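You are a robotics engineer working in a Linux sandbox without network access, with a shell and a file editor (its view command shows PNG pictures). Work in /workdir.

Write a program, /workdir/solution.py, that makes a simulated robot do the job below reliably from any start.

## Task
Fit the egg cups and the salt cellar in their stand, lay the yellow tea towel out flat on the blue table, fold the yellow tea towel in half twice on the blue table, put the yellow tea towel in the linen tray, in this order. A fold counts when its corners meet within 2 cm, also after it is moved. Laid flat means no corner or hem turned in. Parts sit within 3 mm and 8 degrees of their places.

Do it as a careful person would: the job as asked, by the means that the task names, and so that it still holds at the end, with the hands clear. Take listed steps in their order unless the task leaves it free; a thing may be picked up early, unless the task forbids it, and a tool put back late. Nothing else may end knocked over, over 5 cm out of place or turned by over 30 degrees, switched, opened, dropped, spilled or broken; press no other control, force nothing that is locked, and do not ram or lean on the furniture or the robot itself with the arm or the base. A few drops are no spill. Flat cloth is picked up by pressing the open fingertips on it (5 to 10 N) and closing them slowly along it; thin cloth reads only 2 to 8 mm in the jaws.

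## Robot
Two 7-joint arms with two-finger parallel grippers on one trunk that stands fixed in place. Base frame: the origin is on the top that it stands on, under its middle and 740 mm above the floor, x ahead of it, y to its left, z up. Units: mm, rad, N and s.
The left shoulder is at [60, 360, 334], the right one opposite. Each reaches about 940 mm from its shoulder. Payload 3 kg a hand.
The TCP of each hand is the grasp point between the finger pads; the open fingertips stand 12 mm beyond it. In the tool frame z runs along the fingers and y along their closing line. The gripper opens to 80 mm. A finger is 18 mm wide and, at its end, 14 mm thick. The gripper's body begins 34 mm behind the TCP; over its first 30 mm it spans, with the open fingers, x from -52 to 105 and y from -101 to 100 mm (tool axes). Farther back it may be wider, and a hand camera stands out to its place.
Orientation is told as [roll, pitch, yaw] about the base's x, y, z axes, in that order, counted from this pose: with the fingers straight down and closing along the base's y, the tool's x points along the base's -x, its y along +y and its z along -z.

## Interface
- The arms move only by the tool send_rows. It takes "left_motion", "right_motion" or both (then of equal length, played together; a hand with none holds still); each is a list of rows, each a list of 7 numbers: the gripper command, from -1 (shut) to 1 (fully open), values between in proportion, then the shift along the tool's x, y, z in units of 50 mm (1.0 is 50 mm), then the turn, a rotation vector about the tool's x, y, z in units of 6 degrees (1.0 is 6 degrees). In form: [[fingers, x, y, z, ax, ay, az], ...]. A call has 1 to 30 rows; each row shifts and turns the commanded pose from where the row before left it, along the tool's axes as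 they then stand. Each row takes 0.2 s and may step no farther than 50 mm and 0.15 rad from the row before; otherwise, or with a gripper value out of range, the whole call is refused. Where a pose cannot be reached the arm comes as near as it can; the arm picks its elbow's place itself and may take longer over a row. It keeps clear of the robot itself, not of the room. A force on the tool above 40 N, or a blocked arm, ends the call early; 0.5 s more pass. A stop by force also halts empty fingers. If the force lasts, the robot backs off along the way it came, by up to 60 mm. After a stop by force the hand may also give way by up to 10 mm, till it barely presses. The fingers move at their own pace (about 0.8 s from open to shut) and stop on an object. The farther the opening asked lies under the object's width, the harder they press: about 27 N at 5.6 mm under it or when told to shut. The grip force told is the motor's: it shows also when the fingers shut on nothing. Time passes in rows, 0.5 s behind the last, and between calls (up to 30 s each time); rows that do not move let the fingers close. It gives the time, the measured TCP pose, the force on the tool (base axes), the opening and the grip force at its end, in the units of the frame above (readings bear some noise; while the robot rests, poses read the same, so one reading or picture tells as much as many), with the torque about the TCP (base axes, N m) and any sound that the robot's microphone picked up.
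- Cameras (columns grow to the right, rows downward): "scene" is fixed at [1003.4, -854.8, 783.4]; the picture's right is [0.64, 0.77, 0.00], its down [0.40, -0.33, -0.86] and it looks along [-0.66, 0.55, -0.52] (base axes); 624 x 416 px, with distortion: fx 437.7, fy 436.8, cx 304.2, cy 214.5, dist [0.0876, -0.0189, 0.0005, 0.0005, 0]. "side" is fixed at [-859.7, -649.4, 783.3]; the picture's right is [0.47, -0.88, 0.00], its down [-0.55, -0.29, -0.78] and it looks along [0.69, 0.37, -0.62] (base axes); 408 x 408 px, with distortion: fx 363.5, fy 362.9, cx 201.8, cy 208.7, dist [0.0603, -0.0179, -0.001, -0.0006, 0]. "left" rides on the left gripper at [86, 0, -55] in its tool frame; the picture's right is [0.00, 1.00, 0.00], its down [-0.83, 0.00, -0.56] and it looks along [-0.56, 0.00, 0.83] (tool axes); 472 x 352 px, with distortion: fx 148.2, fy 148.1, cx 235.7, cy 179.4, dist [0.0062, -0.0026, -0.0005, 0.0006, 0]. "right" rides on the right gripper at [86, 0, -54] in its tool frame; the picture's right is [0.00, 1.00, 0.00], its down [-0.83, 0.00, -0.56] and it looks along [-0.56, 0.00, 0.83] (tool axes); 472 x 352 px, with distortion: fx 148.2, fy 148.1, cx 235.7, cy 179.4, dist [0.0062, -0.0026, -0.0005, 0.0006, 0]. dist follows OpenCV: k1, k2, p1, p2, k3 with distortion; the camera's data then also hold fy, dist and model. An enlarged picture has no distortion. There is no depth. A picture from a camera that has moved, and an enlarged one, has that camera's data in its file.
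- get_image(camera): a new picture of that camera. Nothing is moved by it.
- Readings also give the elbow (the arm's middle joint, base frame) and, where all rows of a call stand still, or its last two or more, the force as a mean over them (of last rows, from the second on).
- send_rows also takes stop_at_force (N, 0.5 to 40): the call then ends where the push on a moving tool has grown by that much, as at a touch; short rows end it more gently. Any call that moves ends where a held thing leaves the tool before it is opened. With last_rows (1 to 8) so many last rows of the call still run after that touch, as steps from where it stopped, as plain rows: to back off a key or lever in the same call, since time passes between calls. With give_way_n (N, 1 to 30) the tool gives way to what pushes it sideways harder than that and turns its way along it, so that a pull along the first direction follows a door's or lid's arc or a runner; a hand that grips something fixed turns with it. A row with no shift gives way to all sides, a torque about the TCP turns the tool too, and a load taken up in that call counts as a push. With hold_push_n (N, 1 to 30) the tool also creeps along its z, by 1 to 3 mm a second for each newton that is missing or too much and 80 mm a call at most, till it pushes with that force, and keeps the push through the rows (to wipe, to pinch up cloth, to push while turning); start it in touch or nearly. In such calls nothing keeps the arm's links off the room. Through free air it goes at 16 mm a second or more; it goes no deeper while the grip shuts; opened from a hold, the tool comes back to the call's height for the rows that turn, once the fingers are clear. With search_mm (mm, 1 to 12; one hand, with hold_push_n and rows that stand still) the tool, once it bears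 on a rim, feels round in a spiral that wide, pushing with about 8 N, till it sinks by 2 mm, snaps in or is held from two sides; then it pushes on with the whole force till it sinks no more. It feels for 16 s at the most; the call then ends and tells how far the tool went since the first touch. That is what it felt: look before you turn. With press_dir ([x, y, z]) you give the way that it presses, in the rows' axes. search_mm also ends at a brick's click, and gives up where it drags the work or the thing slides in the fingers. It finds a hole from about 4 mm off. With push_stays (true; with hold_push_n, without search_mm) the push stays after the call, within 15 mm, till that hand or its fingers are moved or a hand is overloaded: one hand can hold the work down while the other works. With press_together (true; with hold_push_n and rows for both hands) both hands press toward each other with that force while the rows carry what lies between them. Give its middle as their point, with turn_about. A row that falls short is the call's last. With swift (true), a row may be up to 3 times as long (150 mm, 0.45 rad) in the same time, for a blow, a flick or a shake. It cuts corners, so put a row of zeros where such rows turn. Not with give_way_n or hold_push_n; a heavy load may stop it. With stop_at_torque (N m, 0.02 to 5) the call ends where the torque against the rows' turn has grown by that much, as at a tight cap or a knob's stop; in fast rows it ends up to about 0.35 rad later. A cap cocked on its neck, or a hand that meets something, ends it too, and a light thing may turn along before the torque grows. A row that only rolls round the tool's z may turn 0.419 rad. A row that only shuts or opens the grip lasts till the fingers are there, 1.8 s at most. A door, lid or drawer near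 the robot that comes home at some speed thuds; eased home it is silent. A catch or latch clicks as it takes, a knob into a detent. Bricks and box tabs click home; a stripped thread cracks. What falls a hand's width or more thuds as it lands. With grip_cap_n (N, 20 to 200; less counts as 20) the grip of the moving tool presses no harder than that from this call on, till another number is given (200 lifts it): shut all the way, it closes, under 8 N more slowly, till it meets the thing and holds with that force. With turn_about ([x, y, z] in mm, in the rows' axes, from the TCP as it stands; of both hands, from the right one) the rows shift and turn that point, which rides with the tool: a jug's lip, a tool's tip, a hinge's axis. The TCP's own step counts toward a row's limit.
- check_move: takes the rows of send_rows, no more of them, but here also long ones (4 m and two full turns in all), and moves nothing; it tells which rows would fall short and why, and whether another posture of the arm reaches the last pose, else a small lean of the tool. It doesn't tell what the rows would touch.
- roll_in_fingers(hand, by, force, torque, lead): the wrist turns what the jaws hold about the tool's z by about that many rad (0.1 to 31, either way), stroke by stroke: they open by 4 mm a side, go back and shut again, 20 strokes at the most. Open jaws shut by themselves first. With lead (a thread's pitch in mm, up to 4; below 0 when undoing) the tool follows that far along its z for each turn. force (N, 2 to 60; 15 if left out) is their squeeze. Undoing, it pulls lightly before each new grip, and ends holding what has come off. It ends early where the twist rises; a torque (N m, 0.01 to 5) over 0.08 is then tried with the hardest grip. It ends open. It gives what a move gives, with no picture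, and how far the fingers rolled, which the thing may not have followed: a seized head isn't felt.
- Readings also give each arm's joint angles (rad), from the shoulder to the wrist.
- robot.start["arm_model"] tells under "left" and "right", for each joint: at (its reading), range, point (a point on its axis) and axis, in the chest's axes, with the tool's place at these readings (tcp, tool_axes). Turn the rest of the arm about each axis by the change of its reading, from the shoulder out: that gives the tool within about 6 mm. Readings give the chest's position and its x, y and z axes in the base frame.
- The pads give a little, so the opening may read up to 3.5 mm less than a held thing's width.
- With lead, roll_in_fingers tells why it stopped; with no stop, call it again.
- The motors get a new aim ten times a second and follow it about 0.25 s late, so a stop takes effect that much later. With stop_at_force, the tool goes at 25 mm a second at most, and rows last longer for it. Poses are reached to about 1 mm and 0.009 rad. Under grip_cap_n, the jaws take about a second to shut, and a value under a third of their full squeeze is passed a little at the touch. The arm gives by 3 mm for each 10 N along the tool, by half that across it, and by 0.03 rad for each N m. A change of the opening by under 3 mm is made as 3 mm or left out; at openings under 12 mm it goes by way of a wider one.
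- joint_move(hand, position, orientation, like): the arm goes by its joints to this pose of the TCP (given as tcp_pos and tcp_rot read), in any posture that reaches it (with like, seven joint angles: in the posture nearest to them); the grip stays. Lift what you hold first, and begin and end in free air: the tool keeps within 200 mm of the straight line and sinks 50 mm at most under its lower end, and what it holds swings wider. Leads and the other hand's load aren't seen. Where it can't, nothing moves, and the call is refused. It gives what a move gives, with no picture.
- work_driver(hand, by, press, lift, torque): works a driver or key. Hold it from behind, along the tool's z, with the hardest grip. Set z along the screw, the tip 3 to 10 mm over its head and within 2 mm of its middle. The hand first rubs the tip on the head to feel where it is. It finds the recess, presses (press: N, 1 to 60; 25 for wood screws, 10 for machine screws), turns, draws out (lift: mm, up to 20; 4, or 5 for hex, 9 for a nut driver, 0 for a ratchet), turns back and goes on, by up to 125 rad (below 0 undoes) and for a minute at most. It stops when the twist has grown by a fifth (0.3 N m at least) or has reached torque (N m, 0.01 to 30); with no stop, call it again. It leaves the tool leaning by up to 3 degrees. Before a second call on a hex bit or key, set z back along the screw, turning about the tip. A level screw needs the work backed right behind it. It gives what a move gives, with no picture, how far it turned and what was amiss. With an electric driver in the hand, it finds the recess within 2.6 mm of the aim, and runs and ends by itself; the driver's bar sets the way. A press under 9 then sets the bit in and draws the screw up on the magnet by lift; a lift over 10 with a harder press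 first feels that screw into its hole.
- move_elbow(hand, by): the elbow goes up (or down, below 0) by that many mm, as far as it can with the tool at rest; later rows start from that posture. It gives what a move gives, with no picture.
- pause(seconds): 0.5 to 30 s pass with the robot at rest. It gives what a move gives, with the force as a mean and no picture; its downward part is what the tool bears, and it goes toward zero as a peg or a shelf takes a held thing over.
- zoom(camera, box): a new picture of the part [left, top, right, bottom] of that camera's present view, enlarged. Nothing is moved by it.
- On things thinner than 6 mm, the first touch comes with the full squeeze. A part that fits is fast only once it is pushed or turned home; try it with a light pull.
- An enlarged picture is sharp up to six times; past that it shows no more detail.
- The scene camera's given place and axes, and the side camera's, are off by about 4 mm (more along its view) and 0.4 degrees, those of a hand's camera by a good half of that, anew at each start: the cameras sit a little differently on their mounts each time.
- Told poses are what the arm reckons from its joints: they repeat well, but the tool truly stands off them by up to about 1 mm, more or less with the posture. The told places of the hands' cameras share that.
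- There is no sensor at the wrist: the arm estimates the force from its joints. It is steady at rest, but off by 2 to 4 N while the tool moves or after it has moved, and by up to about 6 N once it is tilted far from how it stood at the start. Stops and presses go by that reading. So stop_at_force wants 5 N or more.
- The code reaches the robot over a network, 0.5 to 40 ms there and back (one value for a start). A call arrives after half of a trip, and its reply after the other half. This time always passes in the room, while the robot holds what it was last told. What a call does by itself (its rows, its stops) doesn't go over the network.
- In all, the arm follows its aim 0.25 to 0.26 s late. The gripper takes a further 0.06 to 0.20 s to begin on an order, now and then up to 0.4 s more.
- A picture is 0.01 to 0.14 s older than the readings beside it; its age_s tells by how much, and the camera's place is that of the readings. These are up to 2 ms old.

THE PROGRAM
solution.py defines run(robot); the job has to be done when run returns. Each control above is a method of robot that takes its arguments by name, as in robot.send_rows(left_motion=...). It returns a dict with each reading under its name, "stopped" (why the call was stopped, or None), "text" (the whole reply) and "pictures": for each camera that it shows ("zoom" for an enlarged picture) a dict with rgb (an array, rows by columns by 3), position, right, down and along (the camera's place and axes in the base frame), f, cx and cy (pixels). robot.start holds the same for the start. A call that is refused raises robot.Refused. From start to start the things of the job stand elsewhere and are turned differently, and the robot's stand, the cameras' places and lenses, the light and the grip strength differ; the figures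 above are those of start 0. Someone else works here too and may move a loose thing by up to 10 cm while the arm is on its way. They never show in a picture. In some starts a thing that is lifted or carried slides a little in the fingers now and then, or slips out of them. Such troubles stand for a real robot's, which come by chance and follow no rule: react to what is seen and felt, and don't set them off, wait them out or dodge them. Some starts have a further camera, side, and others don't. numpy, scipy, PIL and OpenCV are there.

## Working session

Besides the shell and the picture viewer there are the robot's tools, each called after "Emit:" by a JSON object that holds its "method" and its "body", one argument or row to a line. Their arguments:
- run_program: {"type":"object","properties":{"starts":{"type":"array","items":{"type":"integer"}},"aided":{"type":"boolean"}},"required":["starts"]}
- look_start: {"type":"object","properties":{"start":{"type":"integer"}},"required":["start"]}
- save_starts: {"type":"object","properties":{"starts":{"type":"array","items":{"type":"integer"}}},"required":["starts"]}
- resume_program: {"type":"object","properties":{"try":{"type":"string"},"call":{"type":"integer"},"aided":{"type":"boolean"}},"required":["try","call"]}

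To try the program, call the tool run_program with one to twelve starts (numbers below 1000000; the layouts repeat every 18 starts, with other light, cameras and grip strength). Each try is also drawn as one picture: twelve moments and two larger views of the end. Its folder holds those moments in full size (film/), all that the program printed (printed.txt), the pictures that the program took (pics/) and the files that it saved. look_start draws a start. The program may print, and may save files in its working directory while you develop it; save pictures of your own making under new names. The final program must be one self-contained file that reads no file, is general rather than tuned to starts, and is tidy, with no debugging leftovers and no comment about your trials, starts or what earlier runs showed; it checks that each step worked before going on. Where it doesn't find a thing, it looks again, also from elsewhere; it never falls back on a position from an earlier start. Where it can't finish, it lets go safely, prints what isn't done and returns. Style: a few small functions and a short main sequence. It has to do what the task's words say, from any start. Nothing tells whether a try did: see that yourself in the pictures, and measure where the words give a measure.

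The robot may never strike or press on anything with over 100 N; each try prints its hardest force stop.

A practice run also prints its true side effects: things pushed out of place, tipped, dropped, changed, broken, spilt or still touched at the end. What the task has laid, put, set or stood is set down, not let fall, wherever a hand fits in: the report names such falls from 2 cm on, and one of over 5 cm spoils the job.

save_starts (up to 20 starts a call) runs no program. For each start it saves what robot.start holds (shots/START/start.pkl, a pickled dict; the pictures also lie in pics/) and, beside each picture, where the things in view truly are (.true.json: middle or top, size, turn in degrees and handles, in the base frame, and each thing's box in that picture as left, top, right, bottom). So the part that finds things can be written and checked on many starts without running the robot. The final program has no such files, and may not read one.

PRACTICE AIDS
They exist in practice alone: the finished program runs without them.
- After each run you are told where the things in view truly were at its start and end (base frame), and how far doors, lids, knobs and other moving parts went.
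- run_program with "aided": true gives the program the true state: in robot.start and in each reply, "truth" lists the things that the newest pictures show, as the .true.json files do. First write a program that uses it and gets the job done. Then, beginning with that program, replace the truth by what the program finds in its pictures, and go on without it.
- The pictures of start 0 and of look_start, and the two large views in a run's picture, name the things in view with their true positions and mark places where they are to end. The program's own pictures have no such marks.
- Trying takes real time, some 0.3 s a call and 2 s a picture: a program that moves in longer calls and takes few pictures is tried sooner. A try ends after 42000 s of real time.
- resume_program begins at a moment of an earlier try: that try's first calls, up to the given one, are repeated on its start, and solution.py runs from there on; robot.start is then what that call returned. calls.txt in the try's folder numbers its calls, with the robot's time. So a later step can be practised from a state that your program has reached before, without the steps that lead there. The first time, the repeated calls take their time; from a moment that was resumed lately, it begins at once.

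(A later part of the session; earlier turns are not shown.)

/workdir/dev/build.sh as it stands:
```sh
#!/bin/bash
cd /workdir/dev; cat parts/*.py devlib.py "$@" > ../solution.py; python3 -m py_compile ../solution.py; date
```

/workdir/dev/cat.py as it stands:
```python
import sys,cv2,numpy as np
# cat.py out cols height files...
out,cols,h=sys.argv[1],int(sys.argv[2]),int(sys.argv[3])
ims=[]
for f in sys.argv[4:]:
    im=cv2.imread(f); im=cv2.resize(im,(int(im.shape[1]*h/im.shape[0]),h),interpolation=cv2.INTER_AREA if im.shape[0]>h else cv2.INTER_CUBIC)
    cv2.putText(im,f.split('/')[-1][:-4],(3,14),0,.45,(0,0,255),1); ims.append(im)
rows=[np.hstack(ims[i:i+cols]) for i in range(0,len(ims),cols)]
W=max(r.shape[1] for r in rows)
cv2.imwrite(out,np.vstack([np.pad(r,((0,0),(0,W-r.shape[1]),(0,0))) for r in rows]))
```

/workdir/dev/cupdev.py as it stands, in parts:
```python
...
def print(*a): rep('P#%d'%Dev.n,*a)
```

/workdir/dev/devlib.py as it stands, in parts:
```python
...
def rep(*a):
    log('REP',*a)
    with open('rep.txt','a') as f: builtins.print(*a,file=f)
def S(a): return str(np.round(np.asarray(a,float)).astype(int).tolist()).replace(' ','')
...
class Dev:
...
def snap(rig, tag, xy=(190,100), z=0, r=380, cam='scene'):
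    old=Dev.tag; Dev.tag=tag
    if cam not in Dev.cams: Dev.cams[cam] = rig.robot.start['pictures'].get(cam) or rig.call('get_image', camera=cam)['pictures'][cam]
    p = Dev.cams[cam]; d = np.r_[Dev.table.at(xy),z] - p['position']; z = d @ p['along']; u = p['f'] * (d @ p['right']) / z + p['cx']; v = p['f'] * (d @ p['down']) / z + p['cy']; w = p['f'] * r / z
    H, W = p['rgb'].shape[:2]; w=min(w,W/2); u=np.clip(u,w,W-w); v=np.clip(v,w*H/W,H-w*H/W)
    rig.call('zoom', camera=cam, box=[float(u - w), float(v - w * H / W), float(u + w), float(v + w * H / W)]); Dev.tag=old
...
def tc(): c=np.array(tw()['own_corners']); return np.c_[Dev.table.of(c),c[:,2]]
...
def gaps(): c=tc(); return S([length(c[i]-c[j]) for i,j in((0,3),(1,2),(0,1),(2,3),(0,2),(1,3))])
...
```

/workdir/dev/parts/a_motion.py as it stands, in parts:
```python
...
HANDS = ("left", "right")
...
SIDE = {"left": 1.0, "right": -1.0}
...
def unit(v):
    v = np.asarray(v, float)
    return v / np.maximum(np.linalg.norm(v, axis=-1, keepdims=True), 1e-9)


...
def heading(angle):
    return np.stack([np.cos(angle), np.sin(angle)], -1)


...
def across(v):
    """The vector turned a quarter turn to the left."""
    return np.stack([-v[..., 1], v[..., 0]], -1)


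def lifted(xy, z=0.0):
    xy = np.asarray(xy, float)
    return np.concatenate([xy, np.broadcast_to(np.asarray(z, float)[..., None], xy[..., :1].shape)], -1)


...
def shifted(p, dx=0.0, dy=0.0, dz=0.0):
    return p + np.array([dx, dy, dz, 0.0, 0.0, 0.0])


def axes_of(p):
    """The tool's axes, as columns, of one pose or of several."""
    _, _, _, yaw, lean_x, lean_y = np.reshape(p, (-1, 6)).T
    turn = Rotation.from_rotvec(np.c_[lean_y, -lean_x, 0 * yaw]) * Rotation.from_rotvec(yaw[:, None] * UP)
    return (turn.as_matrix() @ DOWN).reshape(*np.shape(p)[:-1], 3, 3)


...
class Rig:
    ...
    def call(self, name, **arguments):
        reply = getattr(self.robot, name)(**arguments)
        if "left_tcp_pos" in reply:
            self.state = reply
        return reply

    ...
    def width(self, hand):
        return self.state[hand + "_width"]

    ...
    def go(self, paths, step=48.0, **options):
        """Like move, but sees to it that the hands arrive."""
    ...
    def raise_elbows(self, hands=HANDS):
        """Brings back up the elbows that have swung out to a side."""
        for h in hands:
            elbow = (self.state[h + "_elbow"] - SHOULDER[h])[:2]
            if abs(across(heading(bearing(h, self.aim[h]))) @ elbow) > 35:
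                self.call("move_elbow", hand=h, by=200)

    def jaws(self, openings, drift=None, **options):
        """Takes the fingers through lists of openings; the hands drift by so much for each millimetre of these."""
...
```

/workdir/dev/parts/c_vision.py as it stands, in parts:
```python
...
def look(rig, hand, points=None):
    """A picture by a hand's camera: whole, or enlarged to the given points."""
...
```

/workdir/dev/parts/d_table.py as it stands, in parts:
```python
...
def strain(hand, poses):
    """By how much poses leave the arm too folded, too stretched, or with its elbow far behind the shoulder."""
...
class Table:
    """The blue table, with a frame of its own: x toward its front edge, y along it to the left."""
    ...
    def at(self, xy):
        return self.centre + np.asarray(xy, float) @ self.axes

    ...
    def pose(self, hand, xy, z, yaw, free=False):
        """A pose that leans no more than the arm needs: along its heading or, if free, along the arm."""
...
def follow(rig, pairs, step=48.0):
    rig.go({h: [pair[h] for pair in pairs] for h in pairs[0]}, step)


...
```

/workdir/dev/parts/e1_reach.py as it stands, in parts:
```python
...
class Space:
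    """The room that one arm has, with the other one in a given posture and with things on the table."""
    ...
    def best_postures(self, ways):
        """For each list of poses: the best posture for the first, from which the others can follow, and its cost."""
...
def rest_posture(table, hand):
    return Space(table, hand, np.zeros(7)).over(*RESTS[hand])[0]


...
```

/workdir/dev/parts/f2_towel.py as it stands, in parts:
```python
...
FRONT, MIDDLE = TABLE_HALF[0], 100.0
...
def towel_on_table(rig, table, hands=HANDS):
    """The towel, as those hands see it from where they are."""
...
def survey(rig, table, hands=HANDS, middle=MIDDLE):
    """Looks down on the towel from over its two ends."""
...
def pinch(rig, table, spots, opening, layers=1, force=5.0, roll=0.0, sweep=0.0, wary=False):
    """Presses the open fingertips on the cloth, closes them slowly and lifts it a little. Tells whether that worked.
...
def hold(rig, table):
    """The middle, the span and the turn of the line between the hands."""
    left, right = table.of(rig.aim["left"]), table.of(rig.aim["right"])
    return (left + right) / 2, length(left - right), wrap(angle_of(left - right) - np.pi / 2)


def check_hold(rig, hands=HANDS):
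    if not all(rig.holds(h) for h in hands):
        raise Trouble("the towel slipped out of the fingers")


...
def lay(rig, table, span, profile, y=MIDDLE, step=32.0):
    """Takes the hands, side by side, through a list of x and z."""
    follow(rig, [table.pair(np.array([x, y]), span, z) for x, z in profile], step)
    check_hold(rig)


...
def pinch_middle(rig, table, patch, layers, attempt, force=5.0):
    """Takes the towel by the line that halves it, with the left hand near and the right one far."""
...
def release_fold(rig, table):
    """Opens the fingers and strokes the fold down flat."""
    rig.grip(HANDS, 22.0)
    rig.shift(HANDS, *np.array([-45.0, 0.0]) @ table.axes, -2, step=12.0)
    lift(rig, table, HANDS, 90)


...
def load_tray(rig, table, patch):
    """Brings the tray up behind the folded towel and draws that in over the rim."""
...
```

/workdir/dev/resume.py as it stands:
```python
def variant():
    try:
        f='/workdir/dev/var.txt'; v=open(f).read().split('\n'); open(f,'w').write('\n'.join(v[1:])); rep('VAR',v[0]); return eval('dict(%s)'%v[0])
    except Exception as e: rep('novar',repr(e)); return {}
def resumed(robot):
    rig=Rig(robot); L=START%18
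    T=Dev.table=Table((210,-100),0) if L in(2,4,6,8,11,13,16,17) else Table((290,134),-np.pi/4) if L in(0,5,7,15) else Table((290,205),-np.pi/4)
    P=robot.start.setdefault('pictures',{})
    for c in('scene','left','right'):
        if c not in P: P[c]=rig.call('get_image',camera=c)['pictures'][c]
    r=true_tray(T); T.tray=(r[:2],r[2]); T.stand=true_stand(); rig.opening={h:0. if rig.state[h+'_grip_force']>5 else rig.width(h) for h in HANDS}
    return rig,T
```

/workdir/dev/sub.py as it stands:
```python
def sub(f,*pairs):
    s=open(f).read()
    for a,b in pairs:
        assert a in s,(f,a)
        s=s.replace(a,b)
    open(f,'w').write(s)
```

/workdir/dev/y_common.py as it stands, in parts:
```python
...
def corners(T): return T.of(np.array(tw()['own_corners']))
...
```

```bash
cd /workdir/dev; cat parts/b_arm.py parts/e1_reach.py; cat ld.py m1.py mock.py
```

```text
# ---------------------------------------------------------------- the arms' postures

JOINT_LOW = np.array([-2.862, -1.728, -2.862, 0.105, -2.862, -0.576, -3.648])
JOINT_HIGH = np.array([2.862, 1.728, 2.862, 3.037, 2.862, 3.124, 2.077])
UPPER_ARM, FOREARM, KINK, WRIST, HAND = 316.0, 384.0, 82.5, 88.0, 207.0

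# Balls that cover the gripper's body, its cameras and its open fingers: tool x, y, z and radius.
HAND_BALLS = np.array([(0, y, -62, 33) for y in (-70, -35, 0, 35, 70)]
                      + [(-34, 0, -52, 24), (88, 0, -56, 26), (50, 0, -80, 20), (0, 0, -115, 46)]
                      + [(0, y, -120, 28) for y in (-62, 62)]
                      + [(0, y, z, 12) for y in (-38, 38) for z in (-22, 0)], float)
# Balls that cover the mast, its bracket and the arms' feet: base x, y, z and radius.
MAST_BALLS = np.array([(10 - 0.21 * z, 0, z, 24) for z in range(130, 1100, 40)]
                      + [(x, 0, 92, 35) for x in (-88, -45, 0, 42)] + [(0, 0, 22, 48)], float)
FOOT_BALLS = np.array([(0, 0, z, 62) for z in (90, 140, 190, 240)]
                      + [(0, 0, 25, 74), (-60, 0, 70, 72), (-90, 50, 0, 55), (-90, -50, 0, 55)], float)


def dot(a, b):
    return (a * b).sum(-1, keepdims=True)


def postures(hand, poses, last_joint):
    """The joint angles that reach the poses with those angles of the last joint: four ways each, NaN for none."""
    mirror = np.array([1.0, -SIDE[hand], 1.0])
    axes = axes_of(poses)
    q7 = np.asarray(last_joint, float)[:, None, None, None]
    along = (axes[..., 2] * mirror)[..., None, None, None, :]
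    out = (-axes[..., 0] * mirror)[..., None, None, None, :] * np.cos(q7) \
        - SIDE[hand] * (axes[..., 1] * mirror)[..., None, None, None, :] * np.sin(q7)
    span = ((poses[..., :3] - SHOULDER[hand]) * mirror)[..., None, None, None, :] - HAND * along - WRIST * out
    upper, lower = np.hypot(UPPER_ARM, KINK), np.hypot(FOREARM, KINK)
    with np.errstate(invalid="ignore"):
        q4 = np.arctan(KINK / UPPER_ARM) + np.arctan(KINK / FOREARM) \
            + np.arccos((dot(span, span) - upper ** 2 - lower ** 2) / (2 * upper * lower))
        ahead = FOREARM + UPPER_ARM * np.cos(q4) + KINK * np.sin(q4)
        q6 = np.arctan2(dot(span, out), dot(span, along)) + np.array([1.0, -1.0])[:, None, None] \
            * np.arccos(ahead / np.hypot(dot(span, out), dot(span, along)))
    fore = along * np.cos(q6) + out * np.sin(q6)
    under = (span - ahead * fore) / (KINK * np.cos(q4) - KINK - UPPER_ARM * np.sin(q4))
    arm = fore * np.cos(q4) - under * np.sin(q4)
    hinge = np.cross(fore, under)
    knuckle = np.cross(out, along)
    q5 = np.arctan2(dot(np.cross(hinge, knuckle), fore), dot(hinge, knuckle))
    flip = np.array([1.0, -1.0])[:, None]
    q2 = flip * np.arccos(np.clip(arm[..., 2:], -1, 1))
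    q1 = np.arctan2(flip * arm[..., 1:2], flip * arm[..., :1])
    pivot = np.concatenate([-np.sin(q1), np.cos(q1), 0 * q1], -1)
    q3 = np.arctan2(dot(np.cross(pivot, hinge), arm), dot(pivot, hinge))
    joints = np.concatenate(np.broadcast_arrays(q1, q2, q3, q4, q5, wrap(q6, 1.3), q7), -1)
    return joints.reshape(*np.shape(poses)[:-1], -1, 7)


def links(hand, joints):
    """An arm in its postures: the TCP, the tool's axes, and balls that cover it from the shoulder to the wrist."""
    q = np.moveaxis(np.asarray(joints, float), -1, 0)[..., None]
    c, s, mirror = np.cos(q), np.sin(q), np.array([1.0, -SIDE[hand], 1.0])
    radial = np.concatenate([c[0], s[0], 0 * c[0]], -1)
    pivot = np.cross(UP, radial)
    arm = UP * c[1] + radial * s[1]
    hinge = pivot * c[2] + np.cross(arm, pivot) * s[2]
    front = np.cross(hinge, arm)
    fore, under = arm * c[3] + front * s[3], front * c[3] - arm * s[3]
    knuckle = hinge * c[4] + np.cross(fore, hinge) * s[4]
    below = np.cross(knuckle, fore)
    along, out = fore * c[5] + below * s[5], fore * s[5] - below * c[5]
    axes = np.stack([knuckle * s[6] - out * c[6], -SIDE[hand] * (knuckle * c[6] + out * s[6]), along], -1)
    elbow = UPPER_ARM * arm + KINK * front
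    wrist = elbow - KINK * under + FOREARM * fore
    flange = wrist + WRIST * out
    centres, radii = zip(
        (70 * pivot, 60), (-70 * pivot, 60), (90 * arm, 58), (160 * arm, 58), (235 * arm + 15 * front, 60),
        (elbow + 52 * hinge, 58), (elbow - 52 * hinge, 58), (wrist - 300 * fore + 15 * under, 60),
        (wrist - 230 * fore, 56), (wrist - 160 * fore + 60 * knuckle, 40), (wrist - 95 * fore + 85 * knuckle, 36),
        (wrist + 75 * knuckle, 54), (wrist, 52), (flange - 35 * along, 48), (flange + 30 * along, 48))
    return ((flange + HAND * along) * mirror + SHOULDER[hand], axes * mirror[:, None],
            lifted(np.stack(centres, -2) * mirror + SHOULDER[hand], radii))


def hand_balls(tcp, axes):
    return lifted(tcp[..., None, :] + HAND_BALLS[:, :3] @ np.swapaxes(axes, -1, -2), HAND_BALLS[:, 3])


def arm_balls(hand, joints):
    tcp, axes, balls = links(hand, joints)
    return np.concatenate([balls, hand_balls(tcp, axes)], -2)


def gap(balls, others):
    """The least distance between two sets of balls."""
    a, b = balls[..., :3], others[..., :3]
    squared = dot(a, a) + np.swapaxes(dot(b, b), -1, -2) - 2 * a @ np.swapaxes(b, -1, -2)
    return (np.sqrt(np.maximum(squared, 0)) - balls[..., 3:] - np.swapaxes(others[..., 3:], -1, -2)).min((-1, -2))


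def foot_balls(hand):
    return FOOT_BALLS + [*SHOULDER[hand][:2], 0.0, 0.0]


# ---------------------------------------------------------------- finding ways for an arm

YAWS = np.radians(np.arange(0, 360, 15.0))
RESTS = {"left": ((130.0, 380.0), 400.0, -np.pi / 2), "right": ((-30.0, -850.0), 460.0, -2.0)}


def joints_of(rig, hand):
    return np.array(rig.state[hand + "_joint angles"])


def awkwardness(joints):
    """A cost for postures that are twisted or near the ends of the joints' ranges."""
    room = np.minimum(joints - JOINT_LOW, JOINT_HIGH - joints)
    return 4 * abs(joints[..., 2]) + 2 * abs(joints[..., 4]) + 300 * (np.maximum(0, 0.3 - room) ** 2).sum(-1)


class Space:
    """The room that one arm has, with the other one in a given posture and with things on the table."""

    def __init__(self, table, hand, other_joints, things=()):
        self.table, self.hand = table, hand
        self.feet = np.vstack([foot_balls(h) for h in HANDS] + [(*SHOULDER[h][:2], 60.0, 98.0) for h in HANDS])
        other = arm_balls(OTHER[hand], other_joints) + [0, 0, 0, 26]
        self.fixed = np.vstack([table.obstacles, other, *things])

    def clearance(self, joints, floor=0.0):
        """How near the arm comes, in these postures, to anything; the walls behind the table included."""
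        balls = arm_balls(self.hand, joints)
        walls = ((TABLE_HALF + [110, 45] - self.table.of(balls) * [-1, 1]).min(-1) - balls[..., 3]).min(-1)
        top = (balls[..., :-4, 2] - balls[..., :-4, 3]).min(-1) - floor
        return np.min([gap(balls[..., 2:, :], self.fixed), gap(balls[..., 9:, :], self.feet), walls, top,
                       gap(balls[..., 11:, :], balls[..., :4, :])], axis=0)

    def best_postures(self, ways):
        """For each list of poses: the best posture for the first, from which the others can follow, and its cost."""
        last_joint = np.linspace(JOINT_LOW[6] + 0.1, JOINT_HIGH[6] - 0.1, max(56, 1500 // len(ways)))
        joints = postures(self.hand, ways, last_joint).swapaxes(1, 2)
        able = ((joints > JOINT_LOW + 0.05) & (joints < JOINT_HIGH - 0.05)).all((2, 3)) & (abs(joints[..., 2]) < 1.2).all(2)
        costs = np.full(able.shape, np.inf)
        crowding = np.maximum(0, 24 - self.clearance(joints[able])) ** 2 / 10
        costs[able] = (awkwardness(joints[able]) + crowding).max(-1)
        return joints[np.arange(len(ways)), costs.argmin(-1), 0], costs.min(-1)

    def over(self, xy, z, yaw):
        """A posture with the hand pointing down over a point of the table's frame, and its cost."""
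        joints, costs = self.best_postures(np.array([[pose(self.table.at(xy), z, y)] for y in YAWS]))
        best = np.argmin(costs + 8 * abs(wrap(YAWS - yaw - self.table.angle)))
        return joints[best], costs[best]

    def way(self, start, goal, attempt=0):
        """Postures that lead from one to another with the hand high, pointing down and clear of everything; or None."""
        ends = np.array([start, goal])
        places, rooms = links(self.hand, ends)[0], self.clearance(ends, 45.0)

        def free(first, second, count=14):
            joints = np.linspace(first, second, count)
            tcp, axes, _ = links(self.hand, joints)
            wanted = np.minimum(22, (rooms - 4 + length(tcp[..., None, :] - places) / 8).min(-1))
            high = tcp[..., 2] > np.minimum(155, (places[:, 2] - 6 + length(tcp[..., None, :] - places) / 12).min(-1))
            return ((self.clearance(joints, 45.0) > wanted) & (axes[..., 2, 2] < -0.55) & high).all(0)

        if not attempt and free(start, goal, 30):
            return [goal]
        random = np.random.default_rng(attempt)
        for spread in (0.4, 0.7, 1.0):
            vias = start + (goal - start) * random.uniform(-0.1, 1.1, (1200, 1))
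            vias += random.normal(size=vias.shape) * [1, 1, 0.7, 1, 0.7, 1, 1] * random.uniform(0.2, 1, (1200, 1)) * spread
            vias = np.clip(vias, JOINT_LOW + 0.1, JOINT_HIGH - 0.1)
            vias = vias[free(vias, vias, 1)][:250]
            pairs = itertools.product(vias[free(start, vias)][:60], vias[free(vias, goal)][:60])
            for first, second in sorted(pairs, key=lambda w: length(np.diff([start, *w, goal], axis=0)).sum())[:300]:
                if free(first, second, 20) and free(start, first, 30) and free(second, goal, 30):
                    return [first, second, goal][int(np.array_equal(first, second)):]
        return None


def present_space(rig, table, hand):
    return Space(table, hand, joints_of(rig, OTHER[hand]))


def step_to(rig, hand, joints, splits=2):
    """Takes an arm to a posture by its joints, in several legs if need be. Tells whether it got there."""
    tcp, axes, _ = links(hand, joints)
    angles = Rotation.from_matrix(axes @ DOWN).as_euler("xyz")
    try:
        reply = rig.call("joint_move", hand=hand, position=tcp.tolist(), orientation=angles.tolist(), like=joints.tolist())
    except rig.robot.Refused:
        halfway = (joints_of(rig, hand) + joints) / 2
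        return splits > 0 and step_to(rig, hand, halfway, splits - 1) and step_to(rig, hand, joints, splits - 1)
    rig.aim[hand] = rig.measured(hand, bearing(hand, tcp) - 0.785 * SIDE[hand])
    return length(rig.aim[hand][:3] - tcp) < 10


def travel(rig, table, hand, goal):
    """Takes an arm to a posture. Tells whether there was a way."""
    for attempt in range(3):
        way = present_space(rig, table, hand).way(joints_of(rig, hand), goal, attempt)
        if way is None or all(step_to(rig, hand, joints) for joints in way):
            return way is not None
    return False


def hover(rig, table, hand, xy, z, yaw):
    """Takes a hand, pointing down, over a point of the table's frame. Tells whether there was room for it."""
    joints, cost = present_space(rig, table, hand).over(xy, z, yaw)
    return cost < 20 and travel(rig, table, hand, joints)


def straighten(rig, table, hand):
    """Brings an arm whose elbow has wandered back into its best posture."""
    if abs(joints_of(rig, hand)[2]) > 0.3:
        joints, costs = present_space(rig, table, hand).best_postures(rig.aim[hand][None, None])
        if costs[0] < 60:
            travel(rig, table, hand, joints[0])


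def rest_posture(table, hand):
    return Space(table, hand, np.zeros(7)).over(*RESTS[hand])[0]


def rest(rig, table, hand):
    """Takes an arm out of the other's way."""
    goal = rest_posture(table, hand)
    for _ in range(3):
        if length(joints_of(rig, hand) - goal) < 0.2 or travel(rig, table, hand, goal):
            return
        rig.move({hand: [shifted(rig.aim[hand], *(-40 * axes_of(rig.aim[hand])[:, 2]))]})
    raise Trouble(f"the {hand} arm finds no way to its rest")


def pitched(xy, z, yaw, pitch):
    return pose(xy, z, yaw, pitch * heading(yaw))
import glob,pickle,json,sys
for _f in sorted(glob.glob('/workdir/dev/parts/*.py')): exec(compile(open(_f).read(),_f,'exec'))
np.set_printoptions(precision=2,suppress=True,linewidth=200)
def tile(ims,cols,out='/workdir/dev/v.png'):
    H=max(i.shape[0] for i in ims); W=max(i.shape[1] for i in ims); ims=[np.pad(i if i.ndim==3 else np.dstack([i]*3),((0,H-i.shape[0]+2),(0,W-i.shape[1]+2),(0,0))) for i in ims]
    ims+=[ims[0]*0]*(-len(ims)%cols); cv2.imwrite(out,np.vstack([np.hstack(ims[i:i+cols]) for i in range(0,len(ims),cols)])[:,:,::-1].astype(np.uint8))
def rgb_of(c):
    l,w,y=np.moveaxis(c,-1,0); g=l+y/3; r=l-y/6+w/2; b=l-y/6-w/2
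    return np.clip(np.exp(np.dstack([r,g,b]))-6,0,255).astype(np.uint8)
def tab(tr): t=tr['blue table'][0]; return Table(t['top'][:2],wrap(np.radians(t['yaw'])+np.pi/2))
def loadv(f):
    p,st,tr=pickle.load(open(f[:-4]+'.pkl','rb'))
    if 'rgb' not in p: p['rgb']=cv2.imread(f[:-4]+'.png')[:,:,::-1].copy()
    return View(p,st,{'l':'left','r':'right'}.get(f[-5],'right' if 'heap' in f else None)),st,tr
def see_tray(rig,T): hover(rig,T,'left',np.maximum(T.tray[0],(120,0)),350,-np.pi/2)
def P(c,s):
    g=lattice((-160,-330),(374,560),2.); return Patch(g,inside(g,np.array(c),0,np.array(s)/2)>0,np.zeros(g.shape[:2]+(3,)))
@guarded
def run(robot):
    global towel_on_table
    rig=Rig(robot); T=find_table(rig); T.stand=true_stand(); home=np.r_[T.tray]; rep(S(home*[1,1,57.3])); rest(rig,T,'left')
    slide_tray(rig,T,TRAY_ASIDE); towel_on_table=lambda *a: P((190,100),(350,505)); p=survey(rig,T)
    if VAR:
        rest(rig,T,'left'); fetch_towel(rig,T); survey(rig,T); hold_long_edge(rig,T,hold_diagonal(rig,T,p,(1,.25))); lay_out(rig,T,True); survey(rig,T)
    towel_on_table=lambda *a: P((245,100),(252,350)); p=fold(rig,T,p,1)
    towel_on_table=lambda *a: P((283,100),(175,252)); p=fold(rig,T,p,2)
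    load_tray(rig,T,p); slide_tray(rig,T,(160.,250.,home[2]),home); rest(rig,T,'left')
import sys,os,shutil,pickle,numpy as np,cv2
sys.path.insert(0,'/workdir/dev'); import util
from scipy.spatial.transform import Rotation as R
i=int(sys.argv[1]); d='/tmp/mock_start%d'%i; shutil.rmtree(d,ignore_errors=True); os.makedirs(d); os.chdir(d)
G={}; exec(compile(open('/workdir/solution.py').read(),'solution.py','exec'),G)
class Robot:
    class Refused(Exception): pass
    def __init__(s):
        s.start=util.load(i%18); s.truth=s.start['truth']=util.truth(i%18); s.st={k:v for k,v in s.start.items() if k not in('pictures','arm_model')}; s.st['text']=''; s.st['stopped']=None
        t=[x for x in s.truth if x['name']=='blue table'][0]; s.T=G['Table'](t['top'][:2],G['wrap'](np.radians(t['yaw'])+np.pi/2)); s.worst=0
    def ax(s,h): return R.from_euler('xyz',s.st[h+'_tcp_rot']).as_matrix()@G['DOWN']
    def put(s,h,p,A):
        s.st[h+'_tcp_pos']=list(p); s.st[h+'_tcp_rot']=list(R.from_matrix(A@G['DOWN']).as_euler('xyz'))
        lean=G['unit'](A[:2,2])*np.arctan2(np.hypot(*A[:2,2]),-A[2,2]); tw=G['axes_of'](G['pose']((0,0),0,0,lean)).T@A; P=np.r_[p,np.arctan2(tw[0,1],tw[0,0]),lean]
        Q=G['postures'](h,P,np.linspace(-3.6,2.05,400)); Q=Q[((Q>G['JOINT_LOW'])&(Q<G['JOINT_HIGH'])).all(1)]
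        if not len(Q): print('UNREACHABLE',G['Dev'].n,G['Dev'].tag,h,s.T.of(p).round(),P[2:].round(2)); return
        q=Q[np.argmin(((Q-s.st[h+'_joint angles'])**2).sum(1)+.02*Q[:,2]**2)]; s.st[h+'_joint angles']=list(q); s.st[h+'_elbow']=list(G['arm_balls'](h,q)[5:7,:3].mean(0))
    def send_rows(s,**k):
        n=0
        for j in range(30):
            for h in G['HANDS']:
                rows=k.get(h+'_motion',[]); assert len(rows)<=30; n=max(n,len(rows))
                if j<len(rows):
                    r=rows[j]; A=s.ax(h); assert np.linalg.norm(r[1:4])<=1.0001 and np.linalg.norm(r[4:])*np.radians(6)<=.1501 and abs(r[0])<=1,r
                    s.put(h,s.st[h+'_tcp_pos']+A@r[1:4]*50,A@R.from_rotvec(np.array(r[4:])*np.radians(6)).as_matrix()); s.st[h+'_width']=max(2.5,(r[0]+1)*40); s.st[h+'_grip_force']=25.*(r[0]==-1)
            if j<n:
                g=G['gap'](*[G['arm_balls'](h,s.st[h+'_joint angles']) for h in G['HANDS']]); m=min(G['gap'](G['arm_balls'](h,s.st[h+'_joint angles']),G['MAST_BALLS']) for h in G['HANDS'])
                if min(g,m)<10 and j%3==0: print('CLOSE',G['Dev'].n,G['Dev'].tag,int(g),int(m))
        s.st['t']=round(s.st['t']+.2*n+.5,1); return dict(s.st)
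    def joint_move(s,hand,position,orientation,like=None):
        s.st[hand+"_joint angles"]=like
        s.put(hand,np.array(position),R.from_euler("xyz",orientation).as_matrix()@G["DOWN"]); s.st[hand+"_joint angles"]=like; return dict(s.st)
    def move_elbow(s,**k): return dict(s.st)
    pause=move_elbow
    def check_move(s,**k): return {'text':'ok'}
    def zoom(s,camera,box): return {'pictures':{'zoom':s.get_image(camera)['pictures'][camera]},'truth':s.truth}
    def get_image(s,camera):
        p=dict(s.start['pictures'][camera])
        if camera in G['HANDS']:
            A=s.ax(camera); p['position']=s.st[camera+'_tcp_pos']+A@G['CAMERA_PLACE']; p['right'],p['down'],p['along']=G['CAMERA_AXES']@A.T
            x,y=np.meshgrid((np.arange(472)-p['cx'])/p['f'],(np.arange(352)-p['cy'])/p['f']); ray=x[...,None]*p['right']+y[...,None]*p['down']+p['along']
            X=s.T.of(p['position']-ray*p['position'][2]/np.minimum(ray[...,2:],-1e-3)); im=np.zeros((352,472,3),np.uint8); im[:]=(130,150,170); im[X[...,1]<-640]=(220,170,120)
            im[(abs(X-[190,100])<[175,252]).all(-1)|(abs(X-[0,-800])<[70,100]).all(-1)]=(230,200,70); p['rgb']=im
        return {'pictures':{camera:p},'truth':s.truth}
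r=Robot(); G['run'](r); print('t',r.st['t']); os.system('tail -%s rep.txt; grep -A25 Traceback log.txt'%(sys.argv[2] if len(sys.argv)>2 else 5))
```

```bash
cd /workdir/dev; cat > t16.py <<'E'
exec(open('/workdir/dev/ld.py').read())
for nm,T in(('A',Table((210,-100),0)),('B',Table((290,134),-np.pi/4)),('C',Table((290,205),-np.pi/4))):
    sp=Space(T,'right',rest_posture(T,'left')); sp.clearance=lambda j,floor=0: np.full(j.shape[:-1],50.)
    for yaw in(np.pi/2,-np.pi/2):
      for y in(-40,30,100):
        out=[]
        for phi in(.5,.7,.9,1.1):
            p=pose(T.at((380+12*np.sin(phi),y)),3+12*np.cos(phi),yaw+T.angle,-phi*T.axes[0]); Q,c=sp.best_postures(p[None,None])
            out.append('%.1f: s%d c%.0f'%(phi,strain('right',p),c[0]))
        print(nm,round(yaw,1),y,out)
E
python3 t16.py
```

```text
A 1.6 -40 ['0.5: s0 c0', '0.7: s0 c0', '0.9: s14 c0', '1.1: s55 cinf']
A 1.6 30 ['0.5: s0 c0', '0.7: s0 c1', '0.9: s36 c1', '1.1: s76 cinf']
A 1.6 100 ['0.5: s0 c1', '0.7: s23 c1', '0.9: s63 cinf', '1.1: s101 cinf']
A -1.6 -40 ['0.5: s0 c1', '0.7: s0 c1', '0.9: s14 c1', '1.1: s55 cinf']
A -1.6 30 ['0.5: s0 c2', '0.7: s0 c2', '0.9: s36 c3', '1.1: s76 cinf']
A -1.6 100 ['0.5: s0 c3', '0.7: s23 c4', '0.9: s63 cinf', '1.1: s101 cinf']
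B 1.6 -40 ['0.5: s0 c1', '0.7: s0 c1', '0.9: s0 c1', '1.1: s0 c2']
B 1.6 30 ['0.5: s0 c1', '0.7: s0 c1', '0.9: s0 c2', '1.1: s0 c2']
B 1.6 100 ['0.5: s0 c1', '0.7: s0 c1', '0.9: s0 c2', '1.1: s3 c2']
B -1.6 -40 ['0.5: s0 c5', '0.7: s0 c6', '0.9: s0 c5', '1.1: s0 c5']
B -1.6 30 ['0.5: s0 c5', '0.7: s0 c6', '0.9: s0 c9', '1.1: s0 c12']
B -1.6 100 ['0.5: s0 c5', '0.7: s0 c6', '0.9: s0 c13', '1.1: s3 c30']
C 1.6 -40 ['0.5: s0 c1', '0.7: s0 c2', '0.9: s0 c2', '1.1: s0 c2']
C 1.6 30 ['0.5: s0 c1', '0.7: s0 c1', '0.9: s0 c2', '1.1: s0 c2']
C 1.6 100 ['0.5: s0 c1', '0.7: s0 c1', '0.9: s0 c2', '1.1: s19 c2']
C -1.6 -40 ['0.5: s0 c4', '0.7: s0 c5', '0.9: s0 c6', '1.1: s0 c8']
C -1.6 30 ['0.5: s0 c4', '0.7: s0 c5', '0.9: s0 c7', '1.1: s0 c19']
C -1.6 100 ['0.5: s0 c4', '0.7: s0 c5', '0.9: s0 c12', '1.1: s19 c29']
```

```bash
cd /workdir/dev; cat > e27.py <<'E'
TW={'left':0.,'right':0.}
def pair(self, centre, span, z, turn=0.0):
    way = heading(np.pi / 2 + turn) * span / 2
    poses = {h: self.pose(h, centre + SIDE[h] * way, z, turn - SIDE[h] * np.pi / 2+TW[h], z > 100) for h in HANDS}
    return {h: p if span > 260 or p[4:].any() or TW[h] else np.r_[p[:4], 0.08 * heading(p[3])] for h, p in poses.items()}
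Table.pair=pair
def lay_hanging(rig, table, drop, y, end):
    centre, span, turn = hold(rig, table)
    follow(rig, [table.pair(centre, span + 2, z, turn) for z in (drop / 2, drop + 45)])
    rig.raise_elbows()
    out = np.array([FRONT + 50, y])
    follow(rig, [table.pair(centre + (out - centre) * k * k, span + 2, drop + 45, turn * (1 - k)) for k in np.linspace(0, 1, 7)[1:]], 40.0)
    rig.raise_elbows()
    check_hold(rig); snap(rig,'hang',(425,y),drop/2,drop*1.3); rep('hang',S(tc()),[rig.width(h) for h in HANDS])
    lay(rig, table, span + 2, [(FRONT + 50, drop * 0.55), (FRONT - 10, drop * 0.45), (end + 70, 55), (end + 20, 30), (end, 22)], y, step=28.0)
def fold1(rig,T,patch,V):
    assert pinch_middle(rig,T,patch,1,0)
    lay_hanging(rig,T,252,20.,FRONT+V.get('over',28)-238); release_fold(rig,T); patch=survey(rig,T,middle=20.); rep('GAPS1',gaps(),S(tc())); snap(rig,'over',(375,20),0,200)
    return patch
def fold2(rig,T,patch,V):
    near, far = patch.corners[[0, 3]].mean(0), patch.corners[[1, 2]].mean(0); way = unit(far - near); phi=V.get('phi',.75)
    TW['right']=-np.pi/2; y=far[1]+V.get('dy',0)
    follow(rig, [T.pair((near + far) / 2, 290, 200, turn) for turn in (0.4, 0.8, 1.2, 1.57)])
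    g=pose(T.at((FRONT+5+12*np.sin(phi),y)),3+12*np.cos(phi),rig.aim['right'][3],-phi*T.axes[0]); rig.opening['right']=80.
    rig.go({'right':[shifted(g,*(-60*axes_of(g)[:,2]))]}); rig.raise_elbows(['right']); rig.go({'right':[g]},step=15.); snap(rig,'open',(380,y),0,100)
    rig.jaws({'right':[70,60,50,40,30,20,12,0,0]}); rep('face',rig.width('right')); snap(rig,'shut',(380,y),0,100)
    pinch(rig,T,{'left':(near+way*V.get('ln',13),across(way))},V.get('lo',58.),2)
    rig.go({'right':[pose(T.at((FRONT-2,y)),58,g[3])]},step=15.); snap(rig,'up',(300,y),30,180)
    lay_hanging(rig,T,175,100.,FRONT-180); release_fold(rig,T); TW['right']=0; patch=survey(rig,T); rep('GAPS2',gaps(),S(tc())); return patch
@guarded
def run(robot):
    V=variant(); rig,T=resumed(robot); patch=towel_on_table(rig,T)
    if V.get('f1'): patch=fold1(rig,T,patch,V)
    patch=fold2(rig,T,patch,V)
    if V.get('tray'): load_tray(rig,T,patch)
E
./build.sh cupdev.py clothdev.py resume.py e27.py; printf 'f1=1,tray=1\n' > var.txt; sed -n '307,311p' ../runs/029_start115/calls.txt
```

```text
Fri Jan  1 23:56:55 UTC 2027
307 503.8 s send_rows
308 503.8 s zoom
309 503.9 s zoom
310 506.9 s send_rows
311 508.1 s send_rows
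```

Emit:
{"method": "resume_program", "body": {
  "try": "029_start115",
  "call": 309,
  "aided": true
}}

```text
start 115: the program ran to its end; ended at 655 s after 82 calls; force stops 2, the hardest at 49 N; side effects: none; picture: runs/033_start115/film.png
truly, at the start (base frame, mm): egg cup stand middle [238.0, -251.0, 8.0], turned -89.0 degrees; banded egg cup middle [-16.0, -155.0, 26.0], turned 48.0 degrees; banded egg cup middle [132.0, -134.0, 26.0], turned 50.0 degrees; banded egg cup middle [337.0, -92.0, 26.0], turned -60.0 degrees; banded egg cup middle [78.0, -209.0, 26.0], turned -65.0 degrees; blue salt cellar middle [414.0, -118.0, 35.0], turned 86.0 degrees; yellow tea towel middle [-417.0, -422.0, 23.0], its own corners [[-261.0, -449.0, 1.0], [-377.0, -443.0, 1.0], [-454.0, -329.0, 24.0], [-500.0, -543.0, 1.0]], 25% lying open; linen tray inside top [625.0, 361.0, 5.0], turned -117.0 degrees
truly, at the end (base frame, mm): egg cup stand middle [241.0, -248.0, 8.0], turned -89.0 degrees; banded egg cup middle [279.0, -207.0, 34.0], turned 3.0 degrees; banded egg cup middle [202.0, -289.0, 34.0], turned 171.0 degrees; banded egg cup middle [281.0, -288.0, 34.0], turned -150.0 degrees; banded egg cup middle [199.0, -208.0, 34.0], turned -50.0 degrees; blue salt cellar middle [241.0, -248.0, 43.0], turned 116.0 degrees; yellow tea towel middle [426.0, 199.0, 15.0], its own corners [[582.0, 96.0, 1.0], [581.0, 102.0, 3.0], [337.0, 50.0, 10.0], [303.0, 72.0, 6.0]], 36% lying open; blue table top [290.0, 134.0, 0.0], turned -135.0 degrees; linen tray inside top [367.0, 189.0, 5.0], turned -50.0 degrees; linen tray middle [367.0, 189.0, 15.0], turned 130.0 degrees
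```

```bash
cd /workdir/dev; cat ../runs/033_start115/rep.txt; ls ../runs/033_start115/*.png | xargs -n1 basename | tr '\n' ' '; python3 cat.py v.png 3 380 ../runs/033_start115/s*_{over,open,shut,up,hang,loaded}_s.png
```

```text
VAR f1=1,tray=1
pinch pinch_middle l2.6 r2.3
hang [[434,-151,42],[448,195,46],[463,190,50],[439,-156,47]] [2.6, 2.3]
sv #23 0.5 top 9 [14,354,12,348] A0.46 [227,356] mis2 err [249,23,24,252]
GAPS1 [14,12,354,348,347,355] [[396,-161,-12],[395,192,-11],[400,185,-3],[400,-163,1]]
face 3.3
pinch  l3.6
hang [[312,80,1],[417,161,-68],[430,-45,87],[435,-25,69]] [3.3, 2.6]
sv #53 0.34 top 41 [251,22,240,44] A0.30 [188,263] mis31 err [204,93,4,146]
GAPS2 [251,240,22,44,237,257] [[385,168,-98],[407,169,-93],[351,-43,4],[308,-49,1]]
tray #67 [16,93,85]
sv #71 0.34 top 41 [251,22,240,44] A0.30 [189,263] mis32 err [205,95,4,146]
pinch pinch_fold l3.6 r3.3
LOADED #82 0.36 top 69 [280,6,250,41] [280,250,6,41,249,280]
film.png s01__s.png s02__l.png s03__r.png s04__l.png s05__r.png s06_hang_s.png s07__l.png s08__r.png s09_over_s.png s10_open_s.png s11_shut_s.png s12_up_s.png s13_hang_s.png s14__l.png s15__r.png s16_see_tray_l.png s17_see_tray_l.png s18_load_tray_l.png s19_load_tray_r.png s20_loaded_s.png 
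```

View /workdir/dev/v.png

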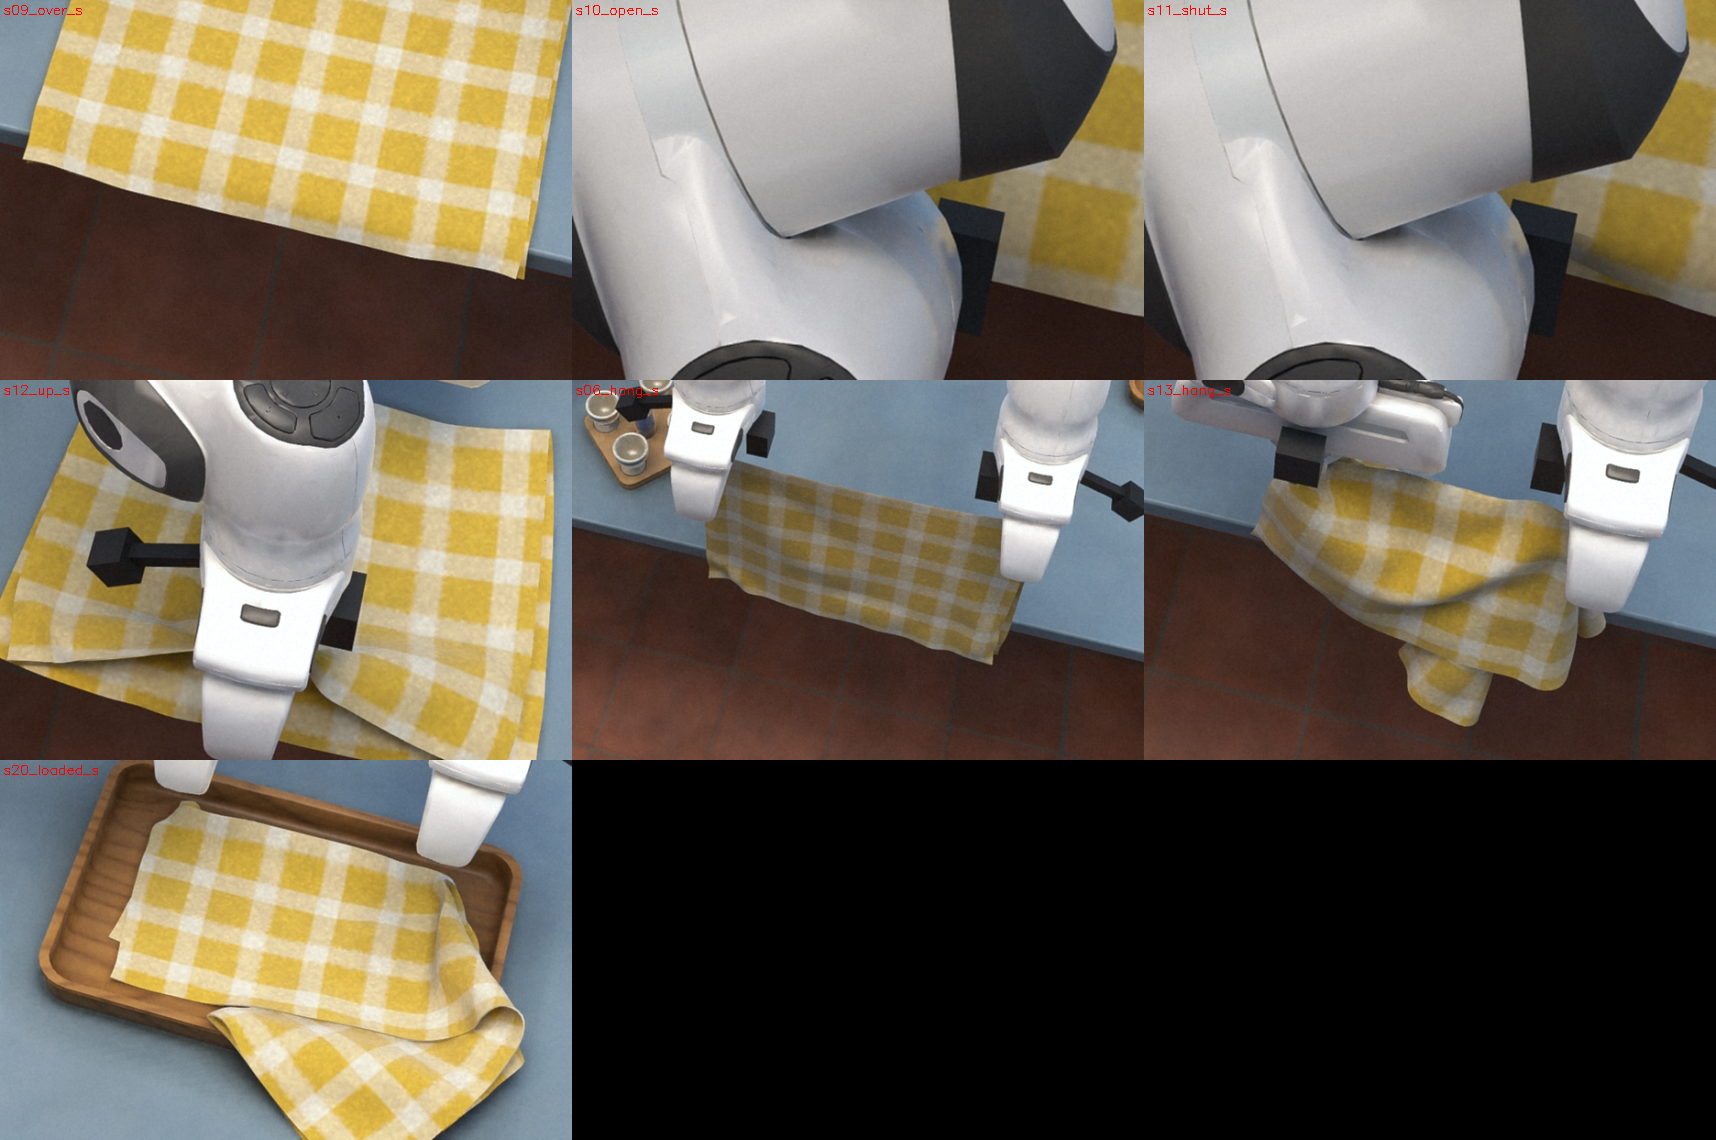

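```bash
cd /workdir/dev; python3 - <<'E'
from sub import sub
sub('e27.py',("""    g=pose(T.at((FRONT+5+12*np.sin(phi),y)),3+12*np.cos(phi),rig.aim['right'][3],-phi*T.axes[0]); rig.opening['right']=80.
    rig.go({'right':[shifted(g,*(-60*axes_of(g)[:,2]))]}); rig.raise_elbows(['right']); rig.go({'right':[g]},step=15.); snap(rig,'open',(380,y),0,100)
    rig.jaws({'right':[70,60,50,40,30,20,12,0,0]}); rep('face',rig.width('right')); snap(rig,'shut',(380,y),0,100)
""","""    yaw=rig.aim['right'][3]
    def Q(x,z,w): return pose(T.at((FRONT+x+12*np.sin(phi)-w/2*np.cos(phi),y)),z+12*np.cos(phi)+w/2*np.sin(phi),yaw,-phi*T.axes[0])
    def see(tag): Dev.tag=tag; look(rig,'right',lifted(T.at([(FRONT-50,y),(FRONT+50,y)]),np.array([-35,35])))
    rig.opening['right']=80.; qx=V.get('qx',4)
    rig.go({'right':[Q(85,15,80)]}); rig.raise_elbows(['right']); rig.go({'right':[Q(45,-38,80),Q(qx,-38,80)]},step=15.); see('under')
    rig.go({'right':[Q(qx,5,80)]},step=6.); see('raised'); g=Q(qx,5,0)
    W=np.array([80,70,60,50,40,30,20,12,0,0.]); rig.call('send_rows',right_motion=[[w/40-1,*((Q(qx,5,w)-Q(qx,5,v))[:3]@axes_of(g)/50).tolist(),0,0,0] for v,w in zip(W,W[1:])]); rig.aim['right']=g; rig.opening['right']=0.
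    rep('face',rig.width('right')); see('shut')
"""),("snap(rig,'up',(300,y),30,180)","see('up')"),("V.get('phi',.75)","V.get('phi',.8)"))
E
./build.sh cupdev.py clothdev.py resume.py e27.py; printf 'f1=1,tray=1,over=30\n' > var.txt
```

```text
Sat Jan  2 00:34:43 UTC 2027
```

Emit:
{"method": "resume_program", "body": {
  "try": "029_start115",
  "call": 309,
  "aided": true
}}

```text
start 115: the program ran to its end; ended at 549 s after 30 calls; force stops 1, the hardest at 54 N; side effects: none; picture: runs/034_start115/film.png
truly, at the start (base frame, mm): egg cup stand middle [238.0, -251.0, 8.0], turned -89.0 degrees; banded egg cup middle [-16.0, -155.0, 26.0], turned 48.0 degrees; banded egg cup middle [132.0, -134.0, 26.0], turned 50.0 degrees; banded egg cup middle [337.0, -92.0, 26.0], turned -60.0 degrees; banded egg cup middle [78.0, -209.0, 26.0], turned -65.0 degrees; blue salt cellar middle [414.0, -118.0, 35.0], turned 86.0 degrees; yellow tea towel middle [-417.0, -422.0, 23.0], its own corners [[-261.0, -449.0, 1.0], [-377.0, -443.0, 1.0], [-454.0, -329.0, 24.0], [-500.0, -543.0, 1.0]], 25% lying open; linen tray inside top [625.0, 361.0, 5.0], turned -117.0 degrees
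truly, at the end (base frame, mm): egg cup stand middle [241.0, -248.0, 8.0], turned -89.0 degrees; banded egg cup middle [279.0, -207.0, 34.0], turned 3.0 degrees; banded egg cup middle [202.0, -289.0, 34.0], turned 171.0 degrees; banded egg cup middle [281.0, -288.0, 34.0], turned -150.0 degrees; banded egg cup middle [199.0, -208.0, 34.0], turned -50.0 degrees; blue salt cellar middle [241.0, -248.0, 43.0], turned 116.0 degrees; yellow tea towel middle [500.0, -55.0, 0.0], its own corners [[458.0, -260.0, -15.0], [707.0, -11.0, -14.0], [706.0, -19.0, -6.0], [460.0, -265.0, -3.0]], 50% lying open; blue table top [290.0, 134.0, 0.0], turned -135.0 degrees; linen tray inside top [513.0, 547.0, 5.0], turned -138.0 degrees
```

```bash
cd /workdir/dev; cat ../runs/034_start115/rep.txt; python3 cat.py v.png 4 300 ../runs/034_start115/s*_{under,raised,shut,up}_r.png ../runs/034_start115/s1*_hang_s.png ../runs/034_start115/s*_loaded_s.png
```

```text
VAR f1=1,tray=1,over=30
pinch pinch_middle l3.0 r3.0
hang [[436,-154,42],[453,194,45],[464,188,48],[440,-158,48]] [3.0, 3.0]
sv #23 0.5 top 8 [13,352,11,348] A0.46 [223,356] mis2 err [247,25,28,251]
GAPS1 [13,11,352,348,346,354] [[397,-160,-15],[397,192,-14],[402,186,-6],[402,-162,-3]]
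!54 N  #30 under
EXC #30 Trouble('stopped in row 6 (right hand): the force on the tool passed its limit at 54 N (the readings are from after the stop); the commanded pose is n ['fold2', 'go'][ WARN:0@0.015] global loadsave.cpp:275 findDecoder imread_('../runs/034_start115/s*_raised_r.png'): can't open/read file: check file path/integrity
Traceback (most recent call last):
  File "/workdir/dev/cat.py", line 6, in <module>
    im=cv2.imread(f); im=cv2.resize(im,(int(im.shape[1]*h/im.shape[0]),h),interpolation=cv2.INTER_AREA if im.shape[0]>h else cv2.INTER_CUBIC)
                                            ^^^^^^^^
AttributeError: 'NoneType' object has no attribute 'shape'
```

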